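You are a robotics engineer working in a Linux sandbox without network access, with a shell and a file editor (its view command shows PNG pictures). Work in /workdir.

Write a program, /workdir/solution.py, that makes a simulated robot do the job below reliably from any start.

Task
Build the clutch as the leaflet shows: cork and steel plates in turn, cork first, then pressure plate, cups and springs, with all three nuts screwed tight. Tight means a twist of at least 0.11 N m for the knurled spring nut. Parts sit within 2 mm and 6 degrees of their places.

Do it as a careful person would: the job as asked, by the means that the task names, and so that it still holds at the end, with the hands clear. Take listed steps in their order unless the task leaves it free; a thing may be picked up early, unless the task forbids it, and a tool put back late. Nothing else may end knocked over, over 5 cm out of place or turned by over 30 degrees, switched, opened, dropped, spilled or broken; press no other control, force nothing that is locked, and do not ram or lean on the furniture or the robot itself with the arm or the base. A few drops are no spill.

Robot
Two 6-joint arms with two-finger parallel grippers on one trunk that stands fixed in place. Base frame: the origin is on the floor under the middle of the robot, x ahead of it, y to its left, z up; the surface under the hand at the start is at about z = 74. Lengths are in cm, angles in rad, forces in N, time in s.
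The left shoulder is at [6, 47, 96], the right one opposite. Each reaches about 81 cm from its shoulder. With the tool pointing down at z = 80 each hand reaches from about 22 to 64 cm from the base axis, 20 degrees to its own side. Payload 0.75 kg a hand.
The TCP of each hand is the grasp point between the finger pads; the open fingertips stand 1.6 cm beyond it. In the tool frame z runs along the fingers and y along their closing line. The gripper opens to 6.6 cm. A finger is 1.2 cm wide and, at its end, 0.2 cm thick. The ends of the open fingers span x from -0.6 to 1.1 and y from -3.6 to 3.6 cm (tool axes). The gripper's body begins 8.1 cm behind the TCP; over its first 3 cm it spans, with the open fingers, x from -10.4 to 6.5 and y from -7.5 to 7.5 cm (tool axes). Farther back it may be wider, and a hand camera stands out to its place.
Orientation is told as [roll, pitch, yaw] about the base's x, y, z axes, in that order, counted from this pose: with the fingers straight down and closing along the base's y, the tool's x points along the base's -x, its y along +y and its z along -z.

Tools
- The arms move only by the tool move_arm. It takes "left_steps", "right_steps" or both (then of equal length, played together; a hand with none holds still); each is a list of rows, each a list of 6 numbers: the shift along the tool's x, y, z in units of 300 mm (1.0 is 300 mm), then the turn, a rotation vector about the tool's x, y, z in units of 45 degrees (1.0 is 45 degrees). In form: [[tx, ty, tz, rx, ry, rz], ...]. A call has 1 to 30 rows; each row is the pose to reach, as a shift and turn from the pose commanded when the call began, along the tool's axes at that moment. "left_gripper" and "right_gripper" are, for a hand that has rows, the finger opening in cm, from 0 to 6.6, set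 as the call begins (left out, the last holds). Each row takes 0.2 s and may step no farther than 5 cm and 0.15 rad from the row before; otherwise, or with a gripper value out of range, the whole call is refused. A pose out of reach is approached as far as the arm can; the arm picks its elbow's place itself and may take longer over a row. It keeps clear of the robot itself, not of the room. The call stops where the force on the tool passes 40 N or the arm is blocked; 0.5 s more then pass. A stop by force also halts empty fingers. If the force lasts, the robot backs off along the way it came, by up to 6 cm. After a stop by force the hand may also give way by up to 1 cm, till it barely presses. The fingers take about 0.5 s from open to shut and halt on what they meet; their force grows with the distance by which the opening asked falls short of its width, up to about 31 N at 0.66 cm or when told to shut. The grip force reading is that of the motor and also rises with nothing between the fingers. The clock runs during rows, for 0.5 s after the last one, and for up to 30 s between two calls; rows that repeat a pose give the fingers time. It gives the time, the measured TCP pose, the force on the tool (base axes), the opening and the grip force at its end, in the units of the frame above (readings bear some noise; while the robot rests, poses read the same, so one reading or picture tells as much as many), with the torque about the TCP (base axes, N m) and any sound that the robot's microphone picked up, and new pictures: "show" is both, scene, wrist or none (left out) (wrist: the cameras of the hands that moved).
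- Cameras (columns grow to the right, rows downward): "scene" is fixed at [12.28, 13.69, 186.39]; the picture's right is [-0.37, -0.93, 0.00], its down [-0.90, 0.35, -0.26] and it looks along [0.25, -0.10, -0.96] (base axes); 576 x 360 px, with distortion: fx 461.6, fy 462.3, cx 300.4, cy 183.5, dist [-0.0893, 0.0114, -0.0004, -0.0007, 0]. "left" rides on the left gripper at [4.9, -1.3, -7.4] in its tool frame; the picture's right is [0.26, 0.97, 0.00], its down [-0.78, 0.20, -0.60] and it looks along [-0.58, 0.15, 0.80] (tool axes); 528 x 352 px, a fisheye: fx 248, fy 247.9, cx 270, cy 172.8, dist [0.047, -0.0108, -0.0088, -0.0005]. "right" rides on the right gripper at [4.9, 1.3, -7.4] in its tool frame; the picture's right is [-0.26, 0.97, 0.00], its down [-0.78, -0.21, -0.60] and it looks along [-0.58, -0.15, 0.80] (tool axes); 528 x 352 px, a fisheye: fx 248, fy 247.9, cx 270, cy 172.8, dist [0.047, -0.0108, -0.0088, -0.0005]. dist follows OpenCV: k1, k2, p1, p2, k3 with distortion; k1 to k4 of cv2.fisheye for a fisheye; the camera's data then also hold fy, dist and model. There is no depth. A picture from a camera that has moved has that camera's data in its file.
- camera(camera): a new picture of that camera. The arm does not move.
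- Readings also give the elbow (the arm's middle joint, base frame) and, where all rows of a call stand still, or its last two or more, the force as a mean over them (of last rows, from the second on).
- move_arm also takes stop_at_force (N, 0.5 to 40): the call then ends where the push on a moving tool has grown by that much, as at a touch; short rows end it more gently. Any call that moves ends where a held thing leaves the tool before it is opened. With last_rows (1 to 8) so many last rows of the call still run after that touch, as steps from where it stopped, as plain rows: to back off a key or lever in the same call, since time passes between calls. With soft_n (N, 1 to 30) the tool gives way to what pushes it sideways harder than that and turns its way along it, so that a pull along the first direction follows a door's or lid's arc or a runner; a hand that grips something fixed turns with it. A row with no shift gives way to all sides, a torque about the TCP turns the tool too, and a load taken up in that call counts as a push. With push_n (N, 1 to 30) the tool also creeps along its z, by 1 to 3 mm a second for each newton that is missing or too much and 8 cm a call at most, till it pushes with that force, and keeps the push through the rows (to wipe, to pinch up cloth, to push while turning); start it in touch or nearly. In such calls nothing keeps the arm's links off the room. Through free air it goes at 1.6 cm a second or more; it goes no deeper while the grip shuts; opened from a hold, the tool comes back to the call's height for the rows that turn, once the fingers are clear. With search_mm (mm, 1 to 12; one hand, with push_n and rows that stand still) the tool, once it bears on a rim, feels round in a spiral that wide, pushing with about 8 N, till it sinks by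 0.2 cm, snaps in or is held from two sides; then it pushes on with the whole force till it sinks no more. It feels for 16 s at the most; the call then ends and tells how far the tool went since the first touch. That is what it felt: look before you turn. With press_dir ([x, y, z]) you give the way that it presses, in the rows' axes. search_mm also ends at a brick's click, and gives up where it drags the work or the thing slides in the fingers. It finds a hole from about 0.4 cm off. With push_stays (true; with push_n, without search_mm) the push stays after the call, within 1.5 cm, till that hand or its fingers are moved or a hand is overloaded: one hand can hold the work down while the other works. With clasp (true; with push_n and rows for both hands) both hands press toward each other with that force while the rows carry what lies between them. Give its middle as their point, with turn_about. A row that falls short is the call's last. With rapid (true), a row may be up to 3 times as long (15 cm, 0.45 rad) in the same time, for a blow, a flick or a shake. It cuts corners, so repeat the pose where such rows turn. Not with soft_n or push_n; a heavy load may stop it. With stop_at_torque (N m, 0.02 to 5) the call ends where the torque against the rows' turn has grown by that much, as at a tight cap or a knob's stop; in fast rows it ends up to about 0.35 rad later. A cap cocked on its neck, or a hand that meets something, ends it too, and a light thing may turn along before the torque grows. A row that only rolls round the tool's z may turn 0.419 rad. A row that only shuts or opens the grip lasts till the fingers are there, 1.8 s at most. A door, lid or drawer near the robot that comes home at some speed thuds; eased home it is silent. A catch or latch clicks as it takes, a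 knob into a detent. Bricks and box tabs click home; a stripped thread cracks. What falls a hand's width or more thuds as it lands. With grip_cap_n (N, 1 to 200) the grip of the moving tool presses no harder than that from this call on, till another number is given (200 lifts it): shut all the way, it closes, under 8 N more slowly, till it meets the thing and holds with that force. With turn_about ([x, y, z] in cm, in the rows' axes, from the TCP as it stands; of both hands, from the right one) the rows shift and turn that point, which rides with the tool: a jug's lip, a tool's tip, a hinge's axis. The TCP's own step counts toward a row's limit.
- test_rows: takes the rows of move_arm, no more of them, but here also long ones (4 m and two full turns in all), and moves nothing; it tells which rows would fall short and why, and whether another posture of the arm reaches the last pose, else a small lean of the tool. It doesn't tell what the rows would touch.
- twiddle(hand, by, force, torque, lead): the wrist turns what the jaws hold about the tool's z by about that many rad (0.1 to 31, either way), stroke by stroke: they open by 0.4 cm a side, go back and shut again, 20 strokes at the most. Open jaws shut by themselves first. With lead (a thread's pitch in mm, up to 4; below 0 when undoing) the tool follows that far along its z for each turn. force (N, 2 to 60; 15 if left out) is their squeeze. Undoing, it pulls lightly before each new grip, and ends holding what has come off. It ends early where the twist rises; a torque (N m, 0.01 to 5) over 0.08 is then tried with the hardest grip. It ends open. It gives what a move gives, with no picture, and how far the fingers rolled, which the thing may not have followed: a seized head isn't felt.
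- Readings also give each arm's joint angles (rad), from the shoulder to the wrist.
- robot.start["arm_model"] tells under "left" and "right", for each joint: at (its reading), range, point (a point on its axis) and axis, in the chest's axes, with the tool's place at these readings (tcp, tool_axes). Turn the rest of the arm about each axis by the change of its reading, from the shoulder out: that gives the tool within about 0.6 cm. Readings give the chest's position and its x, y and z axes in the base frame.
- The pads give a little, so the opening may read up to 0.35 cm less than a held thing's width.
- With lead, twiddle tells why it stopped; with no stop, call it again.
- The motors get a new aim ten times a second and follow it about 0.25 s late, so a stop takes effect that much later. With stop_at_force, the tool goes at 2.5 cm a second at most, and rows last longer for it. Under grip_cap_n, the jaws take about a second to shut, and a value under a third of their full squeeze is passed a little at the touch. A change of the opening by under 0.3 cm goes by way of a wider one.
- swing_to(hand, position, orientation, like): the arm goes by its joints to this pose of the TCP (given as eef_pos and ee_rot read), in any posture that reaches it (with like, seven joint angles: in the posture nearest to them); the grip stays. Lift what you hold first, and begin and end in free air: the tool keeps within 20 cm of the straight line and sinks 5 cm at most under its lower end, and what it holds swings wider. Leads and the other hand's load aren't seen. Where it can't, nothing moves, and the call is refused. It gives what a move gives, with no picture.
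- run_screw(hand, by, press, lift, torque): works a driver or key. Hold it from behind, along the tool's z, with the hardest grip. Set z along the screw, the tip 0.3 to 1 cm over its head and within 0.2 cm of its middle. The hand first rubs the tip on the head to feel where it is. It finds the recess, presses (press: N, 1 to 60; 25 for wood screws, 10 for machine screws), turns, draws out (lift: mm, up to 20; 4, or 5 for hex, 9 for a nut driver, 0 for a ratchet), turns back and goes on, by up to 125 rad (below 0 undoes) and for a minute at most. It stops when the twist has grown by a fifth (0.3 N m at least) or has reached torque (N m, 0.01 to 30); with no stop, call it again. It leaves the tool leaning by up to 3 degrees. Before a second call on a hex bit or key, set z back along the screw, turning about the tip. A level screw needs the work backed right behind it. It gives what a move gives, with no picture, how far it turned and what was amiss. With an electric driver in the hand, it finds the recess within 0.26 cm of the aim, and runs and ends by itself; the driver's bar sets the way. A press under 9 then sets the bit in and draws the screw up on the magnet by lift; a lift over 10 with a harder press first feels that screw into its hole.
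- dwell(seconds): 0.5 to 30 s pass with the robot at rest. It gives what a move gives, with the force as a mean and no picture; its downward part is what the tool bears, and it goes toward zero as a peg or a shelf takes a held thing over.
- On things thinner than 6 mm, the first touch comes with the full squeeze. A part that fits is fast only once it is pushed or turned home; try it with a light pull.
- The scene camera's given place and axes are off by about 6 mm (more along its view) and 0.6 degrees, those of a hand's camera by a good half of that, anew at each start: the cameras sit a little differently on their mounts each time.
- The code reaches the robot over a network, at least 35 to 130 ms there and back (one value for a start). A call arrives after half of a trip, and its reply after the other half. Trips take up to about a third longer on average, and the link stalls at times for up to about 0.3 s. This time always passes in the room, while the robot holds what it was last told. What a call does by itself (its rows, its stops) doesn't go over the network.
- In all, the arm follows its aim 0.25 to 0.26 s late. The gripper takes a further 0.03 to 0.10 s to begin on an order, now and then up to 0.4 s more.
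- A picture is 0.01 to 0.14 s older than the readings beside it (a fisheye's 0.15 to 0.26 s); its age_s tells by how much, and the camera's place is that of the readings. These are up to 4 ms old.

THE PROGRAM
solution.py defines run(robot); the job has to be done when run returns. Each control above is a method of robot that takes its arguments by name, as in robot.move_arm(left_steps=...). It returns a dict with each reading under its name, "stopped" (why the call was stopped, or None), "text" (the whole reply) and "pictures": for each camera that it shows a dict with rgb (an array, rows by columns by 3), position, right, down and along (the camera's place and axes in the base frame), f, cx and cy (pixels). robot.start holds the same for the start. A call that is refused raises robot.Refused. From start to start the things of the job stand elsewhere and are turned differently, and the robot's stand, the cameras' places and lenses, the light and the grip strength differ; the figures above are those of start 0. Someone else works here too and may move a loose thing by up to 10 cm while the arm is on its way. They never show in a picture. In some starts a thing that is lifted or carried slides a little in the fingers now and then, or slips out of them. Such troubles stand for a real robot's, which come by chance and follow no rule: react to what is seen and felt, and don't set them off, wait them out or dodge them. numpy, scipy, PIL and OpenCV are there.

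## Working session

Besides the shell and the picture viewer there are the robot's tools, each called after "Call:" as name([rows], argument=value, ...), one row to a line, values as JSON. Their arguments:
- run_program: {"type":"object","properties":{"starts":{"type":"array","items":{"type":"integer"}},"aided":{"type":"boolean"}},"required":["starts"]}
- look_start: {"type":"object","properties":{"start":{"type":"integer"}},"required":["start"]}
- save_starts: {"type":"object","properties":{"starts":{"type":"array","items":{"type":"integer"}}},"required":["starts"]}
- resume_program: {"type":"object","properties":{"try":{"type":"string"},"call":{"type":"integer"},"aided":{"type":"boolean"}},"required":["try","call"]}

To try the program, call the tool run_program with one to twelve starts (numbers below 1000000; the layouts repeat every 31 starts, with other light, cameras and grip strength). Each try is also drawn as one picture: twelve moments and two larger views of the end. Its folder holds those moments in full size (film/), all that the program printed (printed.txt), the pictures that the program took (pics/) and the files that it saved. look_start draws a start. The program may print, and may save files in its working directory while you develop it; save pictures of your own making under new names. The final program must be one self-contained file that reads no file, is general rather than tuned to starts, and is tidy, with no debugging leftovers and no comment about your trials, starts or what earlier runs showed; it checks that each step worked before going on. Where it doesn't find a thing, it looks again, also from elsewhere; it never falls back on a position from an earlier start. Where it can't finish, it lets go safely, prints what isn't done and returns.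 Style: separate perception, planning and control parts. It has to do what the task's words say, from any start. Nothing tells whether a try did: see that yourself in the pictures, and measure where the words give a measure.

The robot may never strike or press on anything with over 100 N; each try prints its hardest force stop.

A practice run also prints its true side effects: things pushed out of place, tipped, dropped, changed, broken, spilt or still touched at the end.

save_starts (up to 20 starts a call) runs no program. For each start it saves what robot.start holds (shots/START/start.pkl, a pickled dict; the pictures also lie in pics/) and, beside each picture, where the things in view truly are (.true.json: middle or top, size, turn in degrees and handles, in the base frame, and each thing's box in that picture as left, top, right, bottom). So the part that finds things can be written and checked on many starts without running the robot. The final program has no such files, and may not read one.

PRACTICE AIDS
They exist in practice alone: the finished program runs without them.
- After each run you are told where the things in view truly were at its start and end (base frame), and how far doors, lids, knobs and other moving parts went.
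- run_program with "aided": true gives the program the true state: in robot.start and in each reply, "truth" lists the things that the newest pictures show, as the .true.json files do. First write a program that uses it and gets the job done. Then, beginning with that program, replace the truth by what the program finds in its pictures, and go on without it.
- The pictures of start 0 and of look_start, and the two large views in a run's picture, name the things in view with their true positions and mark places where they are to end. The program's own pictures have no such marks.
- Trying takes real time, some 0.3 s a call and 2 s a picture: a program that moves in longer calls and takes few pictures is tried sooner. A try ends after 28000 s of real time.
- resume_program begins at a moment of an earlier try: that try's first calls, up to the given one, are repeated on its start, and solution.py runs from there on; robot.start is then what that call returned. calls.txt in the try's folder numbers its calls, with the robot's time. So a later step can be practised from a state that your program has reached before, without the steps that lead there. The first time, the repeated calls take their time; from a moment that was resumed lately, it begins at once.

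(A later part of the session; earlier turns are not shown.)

```bash
cd /workdir && ls -la . src exp dev && wc -l src/*.py && cat build.sh
```

```text
.:
total 148
drwxr-xr-x 11 agent agent  4096 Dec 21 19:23 .
drwxr-xr-x 22 root  root   4096 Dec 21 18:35 ..
drwxr-xr-x  2 agent agent  4096 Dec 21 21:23 __pycache__
-rwxr-xr-x  1 agent agent   346 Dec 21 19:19 build.sh
drwxr-xr-x  3 agent agent  4096 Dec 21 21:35 dev
drwxr-xr-x  2 agent agent  4096 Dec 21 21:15 exp
drwxr-xr-x  2 agent agent  4096 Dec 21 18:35 pics
drwxr-xr-x 22 agent agent  4096 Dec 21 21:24 runs
drwxr-xr-x 36 agent agent  4096 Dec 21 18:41 shots
-rw-r--r--  1 agent agent 94452 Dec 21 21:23 solution.py
drwxr-xr-x  2 agent agent  4096 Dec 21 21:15 src
drwxr-xr-x  3 agent agent  4096 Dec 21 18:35 start0
drwxr-xr-x  2 agent agent  4096 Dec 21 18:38 v

dev:
total 170420
drwxr-xr-x  3 agent agent     4096 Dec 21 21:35 .
drwxr-xr-x 11 agent agent     4096 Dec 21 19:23 ..
drwxr-xr-x  2 agent agent     4096 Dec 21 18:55 __pycache__
-rw-r--r--  1 agent agent     3923 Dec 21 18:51 base.py
-rw-r--r--  1 agent agent 31259989 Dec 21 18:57 bviews.pkl
-rw-r--r--  1 agent agent 34630980 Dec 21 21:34 close_cupnut.pkl
-rw-r--r--  1 agent agent 19550056 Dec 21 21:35 close_ing.pkl
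-rw-r--r--  1 agent agent      825 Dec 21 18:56 f1.py
-rw-r--r--  1 agent agent      872 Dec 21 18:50 g1.py
-rw-r--r--  1 agent agent     1859 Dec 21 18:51 g2.py
-rw-r--r--  1 agent agent     1293 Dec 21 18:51 g3.py
-rw-r--r--  1 agent agent     1428 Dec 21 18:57 g4.py
-rw-r--r--  1 agent agent      906 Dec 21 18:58 g5.py
-rw-r--r--  1 agent agent     2318 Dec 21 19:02 g6.py
-rw-r--r--  1 agent agent      967 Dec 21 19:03 g7.py
-rw-r--r--  1 agent agent     1272 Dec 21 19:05 h1.py
-rw-r--r--  1 agent agent     2468 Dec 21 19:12 h2.py
-rw-r--r--  1 agent agent     3027 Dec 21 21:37 harness.py
-rw-r--r--  1 agent agent    47442 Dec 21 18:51 kin.pkl
-rw-r--r--  1 agent agent     1005 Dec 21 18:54 kin.py
-rw-r--r--  1 agent agent     5225 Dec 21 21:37 lib.py
-rw-r--r--  1 agent agent      535 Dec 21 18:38 mont.py
-rw-r--r--  1 agent agent 88833540 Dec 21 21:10 sviews.pkl
-rw-r--r--  1 agent agent      349 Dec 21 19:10 t1.py
-rw-r--r--  1 agent agent      781 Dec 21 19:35 t10.py
-rw-r--r--  1 agent agent     2362 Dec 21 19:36 t11.py
-rw-r--r--  1 agent agent     1662 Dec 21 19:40 t12.py
-rw-r--r--  1 agent agent      696 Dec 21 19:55 t13.py
-rw-r--r--  1 agent agent      680 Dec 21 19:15 t2.py
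-rw-r--r--  1 agent agent      767 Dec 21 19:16 t3.py
-rw-r--r--  1 agent agent     1383 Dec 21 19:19 t4.py
-rw-r--r--  1 agent agent      490 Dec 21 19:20 t5.py
-rw-r--r--  1 agent agent      987 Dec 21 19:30 t6.py
-rw-r--r--  1 agent agent      656 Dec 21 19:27 t7.py
-rw-r--r--  1 agent agent      393 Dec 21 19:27 t8.py
-rw-r--r--  1 agent agent      553 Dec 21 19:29 t9.py
-rw-r--r--  1 agent agent      532 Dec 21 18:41 tr.py
-rw-r--r--  1 agent agent      586 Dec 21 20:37 u1.py
-rw-r--r--  1 agent agent      455 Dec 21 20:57 u2.py
-rw-r--r--  1 agent agent     1230 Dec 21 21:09 u3.py
-rw-r--r--  1 agent agent      870 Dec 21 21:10 u4.py
-rw-r--r--  1 agent agent     1300 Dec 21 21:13 w1.py
-rw-r--r--  1 agent agent      433 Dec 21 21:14 w2.py
-rw-r--r--  1 agent agent      954 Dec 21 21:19 w3.py
-rw-r--r--  1 agent agent     1941 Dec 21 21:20 w4.py
-rw-r--r--  1 agent agent     1004 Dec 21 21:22 w5.py
-rw-r--r--  1 agent agent      376 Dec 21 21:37 w6.py
-rw-r--r--  1 agent agent     1505 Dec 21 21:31 w7.py
-rw-r--r--  1 agent agent     1115 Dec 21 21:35 w8.py

exp:
total 48
drwxr-xr-x  2 agent agent 4096 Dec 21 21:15 .
drwxr-xr-x 11 agent agent 4096 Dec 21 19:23 ..
-rw-r--r--  1 agent agent 3699 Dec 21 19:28 e1.py
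-rw-r--r--  1 agent agent 1240 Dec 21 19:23 e2.py
-rw-r--r--  1 agent agent 1098 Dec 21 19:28 e3.py
-rw-r--r--  1 agent agent 4855 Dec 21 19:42 e4.py
-rw-r--r--  1 agent agent 4909 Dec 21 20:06 e5.py
-rw-r--r--  1 agent agent 1252 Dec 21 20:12 e6.py
-rw-r--r--  1 agent agent 2365 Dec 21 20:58 e7.py
-rw-r--r--  1 agent agent  852 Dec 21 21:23 e8.py

src:
total 120
drwxr-xr-x  2 agent agent  4096 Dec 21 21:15 .
drwxr-xr-x 11 agent agent  4096 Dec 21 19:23 ..
-rw-r--r--  1 agent agent  6055 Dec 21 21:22 a_geometry.py
-rw-r--r--  1 agent agent 20409 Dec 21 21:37 b_shapes.py
-rw-r--r--  1 agent agent 20943 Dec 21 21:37 c_vision.py
-rw-r--r--  1 agent agent  7072 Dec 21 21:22 d_calibration.py
-rw-r--r--  1 agent agent 10265 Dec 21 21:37 e_scene.py
-rw-r--r--  1 agent agent  5130 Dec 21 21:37 h_space.py
-rw-r--r--  1 agent agent  9899 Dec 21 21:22 i_plan.py
-rw-r--r--  1 agent agent  7729 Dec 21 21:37 k_arm.py
-rw-r--r--  1 agent agent  7666 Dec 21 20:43 l_work.py
-rw-r--r--  1 agent agent  3026 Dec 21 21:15 m_survey.py
  187 src/a_geometry.py
  462 src/b_shapes.py
  400 src/c_vision.py
  143 src/d_calibration.py
  194 src/e_scene.py
   99 src/h_space.py
  195 src/i_plan.py
  151 src/k_arm.py
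  163 src/l_work.py
   68 src/m_survey.py
 2062 total
#!/bin/bash
# build.sh            -> final solution.py ;  build.sh exp.py -> solution.py with harness + experiment
cd /workdir
if [ -z "$1" ]; then cat src/*.py > solution.py; else (echo "import os;os.environ['OPENBLAS_NUM_THREADS']='1'"; cat src/*.py dev/harness.py "$@") > solution.py; fi
python3 -m py_compile solution.py && wc -l solution.py
```

```bash
cd /workdir && cat src/a_geometry.py src/b_shapes.py
```

```text
import itertools
from collections import namedtuple

import cv2
import numpy as np
from scipy.spatial.transform import Rotation

cv2.setNumThreads(1)

TABLE = 74.0
UP = np.array([0.0, 0.0, 1.0])
DOWNWARD = np.diag([-1.0, 1.0, -1.0])
DEG = np.pi / 180
SIDES = {"left": 1, "right": -1}


class Setback(Exception):
    """A step did not work out."""


def first(option):
    return option[0]


# --------------------------------------------------------------------------
# Geometry: poses are 4 x 4 matrices, lengths are in cm
# --------------------------------------------------------------------------

def turn(vector):
    return cv2.Rodrigues(np.asarray(vector, float))[0]


def turn_vector(rotation):
    return Rotation.from_matrix(rotation).as_rotvec()


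def rot_x(angle):
    c, s = np.cos(angle), np.sin(angle)
    return np.array([[1, 0, 0], [0, c, -s], [0, s, c]])


def rot_y(angle):
    c, s = np.cos(angle), np.sin(angle)
    return np.array([[c, 0, s], [0, 1, 0], [-s, 0, c]])


def rot_z(angle):
    c, s = np.cos(angle), np.sin(angle)
    return np.array([[c, -s, 0], [s, c, 0], [0, 0, 1]])


def pose(rotation=None, place=(0, 0, 0)):
    matrix = np.eye(4)
    if rotation is not None:
        matrix[:3, :3] = rotation
    matrix[:3, 3] = place
    return matrix


def flat_pose(x, y, z, yaw=0.0):
    return pose(rot_z(yaw), (x, y, z))


def inverse(matrix):
    return pose(matrix[:3, :3].T, -matrix[:3, :3].T @ matrix[:3, 3])


def apply(matrix, points):
    return np.asarray(points) @ matrix[:3, :3].T + matrix[:3, 3]


def step_pose(step):
    """The pose of a shift and a rotation vector."""
    return pose(turn(step[3:]), step[:3])


def step_between(start, end):
    """Shift and rotation vector from one pose to another, in the first one's axes."""
    change = inverse(start) @ end
    return np.r_[change[:3, 3], turn_vector(change[:3, :3])]


def blend(start, end, share):
    return start @ step_pose(share * step_between(start, end))


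def shifted(matrix, shift):
    return pose(matrix[:3, :3], matrix[:3, 3] + shift)


def raised(matrix, height):
    return shifted(matrix, height * UP)


def yaw_of(matrix):
    return np.arctan2(matrix[1, 0] - matrix[0, 1], matrix[0, 0] + matrix[1, 1])


def lean_of(matrix):
    """Angle between a pose's z axis and the vertical."""
    return np.arccos(np.clip(matrix[2, 2], -1, 1))


def wrap(angle, period=2 * np.pi):
    return (angle + period / 2) % period - period / 2


def unit(vector):
    return vector / (np.linalg.norm(vector, axis=-1, keepdims=True) + 1e-12)


def apart(a, b):
    """Horizontal distance between two poses."""
    return np.hypot(*(a[:2, 3] - b[:2, 3]))


def heading(angle):
    return np.array([np.cos(angle), np.sin(angle), 0.0])


def box_distance(points, low, high):
    """Signed distance from points to an axis-aligned box."""
    excess = np.maximum(np.asarray(low) - points, points - np.asarray(high))
    return np.linalg.norm(np.maximum(excess, 0), axis=-1) + np.minimum(excess.max(-1), 0)


def cylinder_distance(points, radius, low, high):
    """Signed distance from points to a cylinder about the z axis."""
    across = np.hypot(points[..., 0], points[..., 1]) - radius
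    along = np.maximum(low - points[..., 2], points[..., 2] - high)
    outside = np.hypot(np.maximum(across, 0), np.maximum(along, 0))
    return outside + np.minimum(np.maximum(across, along), 0)


class Linkage:
    """Kinematics of one arm.

    Its joints are heading, shoulder (from upright), elbow (from straight),
    forearm roll, wrist pitch and wrist roll.
    """

    def __init__(self, model, chest):
        points = np.array(model["point"])
        self.shoulder = points[1] + chest
        self.upper = np.linalg.norm(points[3] - points[1])
        self.fore = np.linalg.norm(points[5] - points[3])
        self.hand = np.linalg.norm(model["tcp"] - points[5])

    def forward(self, q):
        upper = rot_z(q[0]) @ rot_y(q[1])
        fore = upper @ rot_y(q[2])
        hand = fore @ rot_z(q[3]) @ rot_y(q[4]) @ rot_z(q[5])
        reach = self.upper * upper[:, 2] + self.fore * fore[:, 2] + self.hand * hand[:, 2]
        return pose(hand, self.shoulder + reach)

    def axes(self, q):
        """The direction of each joint's axis and a point on it."""
        turns, frame = [], np.eye(3)
        for angle, about in zip(q, (rot_z, rot_y, rot_y, rot_z, rot_y, rot_z)):
            frame = frame @ about(angle)
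            turns.append(frame)
        elbow = self.shoulder + self.upper * turns[1][:, 2]
        wrist = elbow + self.fore * turns[2][:, 2]
        return (np.array([frame[:, k] for frame, k in zip(turns, (2, 1, 1, 2, 1, 2))]),
                np.array([self.shoulder, self.shoulder, elbow, wrist, wrist, wrist]))

    def joints(self, tool, least_elbow=0.0):
        """The joints for a pose, or for the nearest one that leaves the elbow so much bent."""
        wrist = tool[:3, 3] - self.hand * tool[:3, 2] - self.shoulder
        cosine = (wrist @ wrist - self.upper ** 2 - self.fore ** 2) / (2 * self.upper * self.fore)
        elbow = np.arccos(np.clip(cosine, -1, np.cos(least_elbow)))
        shoulder = np.arctan2(np.hypot(wrist[0], wrist[1]), wrist[2]) - np.arctan2(
            self.fore * np.sin(elbow), self.upper + self.fore * np.cos(elbow))
        bearing = np.arctan2(wrist[1], wrist[0])
        hand = (rot_z(bearing) @ rot_y(shoulder + elbow)).T @ tool[:3, :3]
        return np.array([bearing, shoulder, elbow, np.arctan2(hand[1, 2], hand[0, 2]),
                         np.arccos(np.clip(hand[2, 2], -1, 1)),
                         np.arctan2(hand[2, 1], -hand[2, 0])])

    def levers(self, q):
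        """How far the hand lies out from the shoulder, the elbow and the wrist, in arm lengths."""
        hand = 0.4 * self.hand * (np.sin(q[1] + q[2]) * np.cos(q[4])
                                  + np.cos(q[1] + q[2]) * np.sin(q[4]) * np.cos(q[3]))
        fore = hand + self.fore * np.sin(q[1] + q[2])
        return np.array([fore + self.upper * np.sin(q[1]), fore, hand]) / (self.upper + self.fore)


# --------------------------------------------------------------------------
# Perception: the shapes of things, as the edges that an eye sees of them
#
# edges(eye) gives points, tangents and whether each is in sight, all in the
# thing's own frame.
# --------------------------------------------------------------------------

def arc(radius, height, count, start=0.0, end=2 * np.pi, centre=(0, 0)):
    angle = start + (np.arange(count) + 0.5) / count * (end - start)
    cos, sin, zero = np.cos(angle), np.sin(angle), np.zeros(count)
    return (np.c_[centre[0] + radius * cos, centre[1] + radius * sin, zero + height],
            np.c_[-sin, cos, zero])


def line(start, end, count):
    start, end = np.array(start, float), np.array(end, float)
    share = (np.arange(count)[:, None] + 0.5) / count
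    return start + share * (end - start), np.tile(unit(end - start), (count, 1))


def joined(pieces):
    return tuple(np.concatenate(column) for column in zip(*pieces))


def repeated(pieces, count):
    """Edges copied evenly round the z axis."""
    points, tangents = joined(pieces)
    turns = [rot_z(2 * np.pi * k / count).T for k in range(count)]
    return joined([(points @ r, tangents @ r) for r in turns])


def rectangle(low, high, height, count):
    corners = [(low[0], low[1]), (high[0], low[1]), (high[0], high[1]), (low[0], high[1])]
    return joined([line((*corners[k - 1], height), (*corners[k], height), count) for k in range(4)])


def flanks(eye, radius, low, high, count, centre=(0, 0)):
    """The two outline edges of an upright cylinder."""
    offset = eye[:2] - np.asarray(centre)
    spread = np.arccos(min(radius / (np.hypot(*offset) + 1e-9), 1.0))
    bearing = np.arctan2(offset[1], offset[0])
    feet = [centre + radius * heading(bearing + side * spread)[:2] for side in (-1, 1)]
    return joined([line((*foot, low), (*foot, high), count) for foot in feet])


def sight_at(points, eye, height):
    """Where the lines of sight from points to the eye pass a height."""
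    share = (height - points[:, 2]) / (eye[2] - points[:, 2])
    return points + share[:, None] * (eye - points)


def everything(edges):
    return (*edges, np.ones(len(edges[0]), bool))


def screened(screens, place, points, eye):
    """Whether any of some things hides each point of a shape that stands at a place."""
    hidden = np.zeros(len(points), bool)
    for screen in screens:
        local = inverse(screen.pose) @ place
        hidden |= screen.shape.hides(apply(local, points), apply(local, eye))
    return hidden


class Thing:
    """Something in the room: its shape and where it was last seen."""

    def __init__(self, shape, place):
        self.shape, self.pose = shape, place


class Screened:
    """A shape near a place, less the edges that other things hide from one camera."""

    def __init__(self, shape, place, screens, camera):
        eye = apply(inverse(place), camera[:3, 3])
        self.shape, self.open = shape, ~screened(screens, place, shape.edges(eye)[0], eye)

    def edges(self, eye):
        points, tangents, seen = self.shape.edges(eye)
        return points, tangents, seen & self.open


class Fingertips:
    """The outlines of the two fingertips, in the tool's frame."""

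    far, near, end, thick = -0.15, 0.8, 1.6, 0.27
    far_slope, near_slope, toe_in, back_slope = 0.36, 0.207, 0.1, 0.415

    def __init__(self, gap):
        self.gap = gap

    def corners(self, side, rise):
        """Far and near corners of the pad, then of the back, at a height over the tip."""
        pad = self.gap / 2 + self.toe_in * rise
        back = self.gap / 2 + min(self.thick + self.back_slope * rise, 2.5)
        return np.array([(x, side * y, self.end - rise) for y in (pad, back) for x in (
            self.far - self.far_slope * rise, self.near + self.near_slope * rise)])

    def edges(self, eye):
        pieces = []
        for side in (-1, 1):
            tip, upper = self.corners(side, 0), self.corners(side, 2.5)
            pieces += [line(tip[0], tip[1], 10), line(tip[0], upper[0], 14), line(tip[3], upper[3], 14)]
        return everything(joined(pieces))

    def hulls(self):
        """Convex pieces that enclose the fingers."""
        for side in (-1, 1):
            yield np.r_[self.corners(side, 0), self.corners(side, 5.4)]
            yield np.r_[self.corners(side, 4), self.corners(side, 8.5)]
            yield np.array([(x, side * (self.gap / 2 + y), z) for y in (0.4, 2.45) for x, z in (
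                (1.8, -3.8), (2.65, -4.6), (2.95, -5.2), (2.9, -5.9), (2.2, -7.5), (0, -7.5))])


class Tray:
    """A white board with four pairs of rails; its frame lies on the table amid the rails."""

    name, size = "tray", 24.0
    half_depth, inner, outer, top, peg_top = 13.55, 19.65, 13.45, 1.4, 2.3
    rail_top, rail_half_length, rail_half_width, rail_spacing = 2.3, 5.5, 0.3, 2.2
    slot_x, slot_y = 6.8, 6.9

    def __init__(self, side):
        self.side = side

    def bounds(self):
        ends = sorted((self.side * self.outer, -self.side * self.inner))
        return np.array([-self.half_depth, ends[0]]), np.array([self.half_depth, ends[1]])

    def slots(self):
        return np.array([(x * self.slot_x, y * self.slot_y) for x in (-1, 1) for y in (-1, 1)])

    def rails(self):
        return np.array([slot + (0, side * self.rail_spacing) for slot in self.slots() for side in (-1, 1)])

    def pegs(self):
        return np.array([(x, -16.8 * self.side) for x in np.linspace(-10.4, 10.4, 4 + self.side)])

    def distance(self, points):
        low, high = self.bounds()
        rail = np.array([self.rail_half_length, self.rail_half_width, self.rail_top])
        rails = box_distance(points[:, None] - np.c_[self.rails(), np.zeros(8)], -rail, rail)
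        pegs = cylinder_distance(points[:, None] - np.c_[self.pegs(), np.zeros(4 + self.side)], 0.25, 0, self.peg_top)
        return np.c_[box_distance(points, (*low, 0), (*high, self.top)), rails, pegs].min(axis=1)

    def outline(self):
        rails = [line((x - 3, y, 0), (x + 3, y, 0), 8) for x, y in self.rails()]
        return joined([rectangle(*self.bounds(), 0, 50)] + rails)

    def edges(self, eye):
        pieces = [rectangle(*self.bounds(), self.top, 50)]
        for x, y in self.rails():
            for side in (-1, 1):
                edge = y + side * self.rail_half_width
                pieces.append(line((x - 2.4, edge, self.rail_top), (x + 2.4, edge, self.rail_top), 5))
        return everything(joined(pieces))


class Leaflet:
    """A board that leans back on a stand; its frame lies amid its lower edge, with x to the back."""

    name, size = "leaflet", 38.0
    half_width, length, lean, foot = 21.0, 29.7, 30 * DEG, 0.7

    def board(self):
        return pose(rot_y(self.lean), (0, 0, self.foot))

    def corners(self):
        return apply(self.board(), [(0, side * self.half_width, rise) for side, rise in (
            (-1, 0), (1, 0), (1, self.length), (-1, self.length))])

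    def hulls(self):
        return [np.r_[self.corners(), self.corners() * (1, 1, 0)]]

    def edges(self, eye):
        corners = self.corners()
        return everything(joined([line(corners[k - 1], corners[k], 40) for k in range(4)]))

    def distance(self, points):
        return box_distance(apply(inverse(self.board()), points),
                            (0, -self.half_width, -10), (25, self.half_width, self.length))


class Part:
    """What the loose parts share: they are round and reach from `bottom` to `top` along their z."""

    def hides(self, points, eye):
        """Whether the part lies between each point and the eye."""
        hidden = np.zeros(len(points), bool)
        for height in np.linspace(self.bottom, self.top, 2 + int((self.top - self.bottom) / 0.5)):
            between = (height - points[:, 2]) * np.sign(eye[2] - height) > 0.08
            hidden |= between & (self.distance(sight_at(points, eye, height)) < 0.08)
        return hidden

    def hulls(self):
        return [self.extent()]

    def extent(self):
        """Points round the part's widest."""
        return np.concatenate([arc(self.size - 0.3, height, 12)[0] for height in (self.bottom, self.top)])


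class Plate(Part):
    """What the plates share; a plate's frame lies on its top."""

    size, top, reversible, drop, close_look = 5.7, 0.0, False, 0.1, 20

    @property
    def bottom(self):
        return -self.thick

    def outline(self):
        return joined([arc(self.inner, 0, 60), arc(self.outer, 0, 80)])

    def distance(self, points):
        return np.maximum(cylinder_distance(points, self.outer, -self.thick, 0),
                          self.inner - np.hypot(points[:, 0], points[:, 1]))


class CorkPlate(Plate):
    """A ring with six outer tabs and eighteen cork pads."""

    name, symmetry = "cork plate", 6
    inner, outer, thick = 3.75, 5.08, 0.3
    tab_end, tab_half_width = 5.56, 0.585
    pad_inner, pad_outer, pad_half_angle = 3.76, 5.04, 8 * DEG

    def edges(self, eye):
        half, inside, outside = self.pad_half_angle, self.pad_inner, self.pad_outer
        pad = [arc(outside, 0, 4, -half, half), arc(inside, 0, 3, -half, half)]
        pad += [line((inside + 0.1) * heading(a), (outside - 0.1) * heading(a), 3) for a in (-half, half)]
        width, level = self.tab_half_width, -0.08
        tab = [arc(self.tab_end, level, 5, -0.08, 0.08)]
        tab += [line((outside + 0.1, y, level), (self.tab_end - 0.1, y, level), 2) for y in (-width, width)]
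        return everything(joined([repeated(pad, 18), repeated(tab, 6)]))


class SteelPlate(Plate):
    """A ring with six inner teeth."""

    name, symmetry = "steel plate", 6
    inner, outer, thick = 3.61, 4.955, 0.2
    tooth_end, tooth_half_width = 3.31, 0.4

    def edges(self, eye):
        width = self.tooth_half_width
        sector = [arc(self.inner, 0, 14, 0.16, np.pi / 3 - 0.16), arc(self.tooth_end, 0, 5, -0.09, 0.09),
                  arc(self.outer, 0, 22, 0, np.pi / 3)]
        sector += [line((self.tooth_end + 0.05, y, 0), (self.inner - 0.08, y, 0), 3) for y in (-width, width)]
        return everything(repeated(sector, 6))


class PressurePlate(Plate):
    """A red disc with three holes and a knob."""

    name, symmetry = "pressure plate", 3
    outer, thick = 5.1, 0.38
    hole, hole_circle, knob, top = 0.84, 2.11, 0.6, 1.2

    def holes(self):
        return np.array([self.hole_circle * heading(k * 2 * np.pi / 3) for k in range(3)])

    def outline(self):
        return arc(self.outer, 0, 90)

    def distance(self, points):
        off_holes = np.linalg.norm(points[:, None, :2] - self.holes()[:, :2], axis=2).min(axis=1)
        return np.minimum(np.maximum(cylinder_distance(points, self.outer, -self.thick, 0), self.hole - off_holes),
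                          cylinder_distance(points, self.knob, 0, self.top))

    def edges(self, eye):
        holes = repeated([arc(self.hole, 0, 24, centre=(self.hole_circle, 0))], 3)
        points, tangents = joined([arc(self.outer, 0, 90), holes])
        rim = np.arange(len(points)) < 90
        outward = np.c_[tangents[:, 1], -tangents[:, 0]] * np.where(rim, 1, -1)[:, None]
        side_shows = np.sum(outward * (eye - points)[:, :2], axis=1) > 0
        points[side_shows, 2] = -self.thick
        seen = np.ones(len(points), bool)
        for height in (0.4, 0.8, self.top):
            seen &= np.hypot(*sight_at(points, eye, height)[:, :2].T) > self.knob + 0.1
        return points, tangents, seen


class Basket:
    """The slotted basket with hub and studs on its blue base; its frame lies on the table."""

    name, symmetry, size = "clutch basket", 1, 12.0
    base_x, base_y, base_top = 7.6, 6.8, 1.5
    gear, floor = 6.4, 4.2
    wall_inner, wall_outer, wall_top, wall_shoulder = 5.21, 5.6, 6.73, 6.6
    slot_half_width, slot_mouth = 0.66, 0.95
    hub_inner, hub_outer, hub_top, hub_ribs = 3.03, 3.3, 5.95, 3.62
    stud, stud_circle, stud_top, first_stud = 0.25, 2.11, 8.6, np.pi / 2

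    def __init__(self):
        self.mounted = []

    @property
    def level(self):
        """The height of the plates put in so far."""
        return max([self.floor] + [part.pose[2, 3] for part in self.mounted if isinstance(part.shape, Plate)])

    def studs(self):
        return np.array([self.stud_circle * heading(self.first_stud + k * 2 * np.pi / 3)[:2] for k in range(3)])

    def outline(self):
        return joined([arc(self.wall_outer, 0, 60), arc(self.wall_inner, 0, 40)])

    def hulls(self):
        base = itertools.product((-self.base_x, self.base_x), (-self.base_y, self.base_y), (0, self.base_top))
        return [np.array(list(base)), np.concatenate([arc(radius, height, 12)[0] for radius, height in (
            (self.gear + 0.2, 2), (self.wall_outer + 0.2, self.wall_top), (self.stud_circle + 0.5, self.stud_top))])]

    def off_slot(self, points):
        """How far points lie from the middle of the nearest slot."""
        angle = wrap(np.arctan2(points[..., 1], points[..., 0]), np.pi / 3)
        return np.abs(np.hypot(points[..., 0], points[..., 1]) * np.sin(angle))

    def distance(self, points):
        """A rough distance, for a hand that passes by."""
        return np.minimum.reduce([
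            box_distance(points, (-self.base_x, -self.base_y, 0), (self.base_x, self.base_y, self.base_top)),
            cylinder_distance(points, self.gear + 0.2, 0, self.floor),
            cylinder_distance(points, self.wall_outer, 0, self.wall_top),
            cylinder_distance(points, self.stud_circle + 0.8, 0, self.stud_top + 0.5)])

    def close_distance(self, points, but=None):
        """The distance for fingers that reach in; `but` leaves out one stud with what is on it."""
        radius = np.hypot(points[:, 0], points[:, 1])
        wall = np.maximum.reduce([cylinder_distance(points, self.wall_outer, 0, self.wall_top),
                                  self.wall_inner - radius, self.slot_half_width + 0.1 - self.off_slot(points)])
        hub = np.maximum(cylinder_distance(points, self.hub_outer, 0, self.hub_top), self.hub_inner - radius)
        others = [centre for k, centre in enumerate(self.studs()) if k != but]
        studs = [cylinder_distance(points - (*centre, 0), self.stud, 0, self.stud_top) for centre in others]
        parts = [part.shape.distance(apply(inverse(part.pose), points)) for part in self.mounted
                 if but is None or np.hypot(*(part.pose[:2, 3] - self.studs()[but])) > 1]
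        return np.minimum.reduce([wall, hub, cylinder_distance(points, self.gear, 0, self.floor)] + studs + parts)

    def stud_edges(self, eye, lowest):
        pieces = []
        for centre in self.studs():
            pieces += [flanks(eye, self.stud, lowest, self.stud_top - 0.2, 8, centre),
                       arc(self.stud, self.stud_top, 8, centre=centre)]
        return joined(pieces)

    def wall_edges(self):
        mouth, half = self.slot_mouth / self.wall_outer + 0.02, self.slot_half_width
        sector = [arc(self.wall_outer, self.wall_top, 20, mouth, np.pi / 3 - mouth),
                  arc(self.wall_inner, self.wall_shoulder, 8, mouth, np.pi / 3 - mouth)]
        for radius, y in itertools.product((self.wall_inner, self.wall_outer), (-half, half)):
            x = np.sqrt(radius ** 2 - y ** 2)
            sector.append(line((x, y, self.floor + 0.1), (x, y, self.wall_shoulder - 0.1), 6))
        return repeated(sector, 6)

    def solid(self, points):
        radius, height = np.hypot(points[..., 0], points[..., 1]), points[..., 2]
        top = np.interp(radius, (self.wall_inner, self.wall_outer), (self.wall_shoulder, self.wall_top))
        wall = ((radius > self.wall_inner + 0.02) & (radius < self.wall_outer - 0.02)
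                & (height < top - 0.02) & (self.off_slot(points) > self.slot_half_width + 0.02))
        hub = (radius > self.hub_inner + 0.02) & (radius < self.hub_outer - 0.02) & (height < self.hub_top - 0.02)
        pack = (radius < self.wall_inner) & (height < self.level - 0.1)
        return wall | hub | pack | ((radius < self.gear) & (height < self.floor - 0.1))

    def hides(self, points, eye):
        sight = (eye - points) / np.maximum(eye[2] - points[:, 2:], 1.0)
        rises = np.linspace(0.2, 2.45, 22) ** 2
        hidden = self.solid(points[:, None] + rises[None, :, None] * sight[:, None]).any(axis=1)
        return hidden | screened(self.mounted[7:], np.eye(4), points, eye)

    def edges(self, eye):
        points, tangents = joined([
            rectangle((-self.base_x, -self.base_y), (self.base_x, self.base_y), self.base_top, 24),
            self.wall_edges(), self.stud_edges(eye, 6.0),
            arc(self.hub_inner, self.hub_top, 60), arc(self.hub_outer, self.hub_top, 60)])
        return points, tangents, ~self.hides(points, eye)


class Sleeve(Part):
    """What cups, springs and nuts share: a round body with a bore; its frame lies at its middle.

    profile() gives the barrels (radius, low, high) that make the body and the circles (radius, height)
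    that show on its outside; `tint` is the range of its redness and yellowness.
    """

    size, symmetry, close_look = 1.5, 0, 14

    @property
    def top(self):
        return self.length / 2

    @property
    def bottom(self):
        return -self.length / 2

    def rests(self):
        """The poses in which the part can stand or lie on a level at height zero."""
        ends = [pose(rot_x(flip), self.top * UP) for flip in ((0,) if self.reversible else (0, np.pi))]
        lying = rot_y(np.pi / 2 - (self.rim - self.radius) / (self.length - 0.2))
        return ends + [pose(rot_z(yaw) @ lying, (self.rim + self.radius) / 2 * UP)
                       for yaw in np.arange(0, 180 if self.reversible else 360, 15) * DEG]

    def edges(self, eye):
        barrels, circles = self.profile()
        bearing = np.arctan2(eye[1], eye[0])
        points, tangents = joined([arc(radius, height, 28, bearing, bearing + 2 * np.pi) for radius, height in circles] + [
            flanks(eye, radius, low + 0.1, high - 0.1, int(6 * (high - low))) for radius, low, high in barrels
            if high - low > 0.4])
        probes = points[:, None] + np.arange(0.35, 1.8, 0.15)[:, None] ** 2 * unit(eye - points)[:, None]
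        seen = np.min([cylinder_distance(probes, *barrel) for barrel in barrels], axis=(0, 2)) > -0.015
        upper = eye[2] > 0
        end, bore = (self.top, self.bore) if upper else (self.bottom, self.lower_bore)
        mouth = arc(bore, end, 24)
        hole = arc(self.lower_bore if upper else self.bore, -end + self.floor, 16)
        return joined([(points, tangents, seen), (*mouth, np.full(24, abs(eye[2]) > 0.25 * np.linalg.norm(eye))),
                       (*hole, np.hypot(*sight_at(hole[0], eye, end)[:, :2].T) < bore - 0.1)])

    def distance(self, points):
        return cylinder_distance(points, self.rim, self.bottom, self.top)


class Cup(Sleeve):
    """A grey cup with a flange at its top and a hole in its floor."""

    name, reversible = "spring cup", False
    radius, rim, length, bore, lower_bore, bevel, flange, floor = 0.8, 1.045, 2.0, 0.735, 0.335, 0.08, 0.15, 0.12
    grip, drop = 0.1, 0.8
    tint = (-0.15, -0.12), (0.06, 0.1)

    def profile(self):
        return ([(self.radius, self.bottom + self.bevel, self.top), (self.rim, self.top - self.flange, self.top)],
                [(self.rim, self.top - 0.01), (self.radius - self.bevel, self.bottom)])


class Spring(Sleeve):
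    """A green coil."""

    name, reversible = "spring", True
    radius, rim, length, bore, lower_bore, bevel, floor = 0.62, 0.62, 3.0, 0.475, 0.475, 0.12, 0.0
    grip, drop = 0.45, 1.3
    tint = (-2.0, 0.05), (-0.25, 0.7)

    def profile(self):
        high = self.top - self.bevel
        return [(self.radius, -high, high)], [(self.radius, high), (self.radius, -high)]


class Nut(Sleeve):
    """A brass nut: a knurled barrel over a plain collar."""

    name, reversible = "nut", False
    radius, rim, length, bore, lower_bore, bevel, floor = 0.73, 0.73, 1.6, 0.34, 0.34, 0.085, 0.0
    collar, shoulder = 0.665, -0.255
    grip, drop = 0.45, 0.0
    tint = (0.1, 0.52), (0.55, 2.0)

    def profile(self):
        face = self.radius - self.bevel
        return ([(self.radius, self.shoulder, self.top - self.bevel), (self.collar, self.bottom, self.top)],
                [(face, self.top), (self.radius, self.shoulder), (self.collar, self.bottom)])
```

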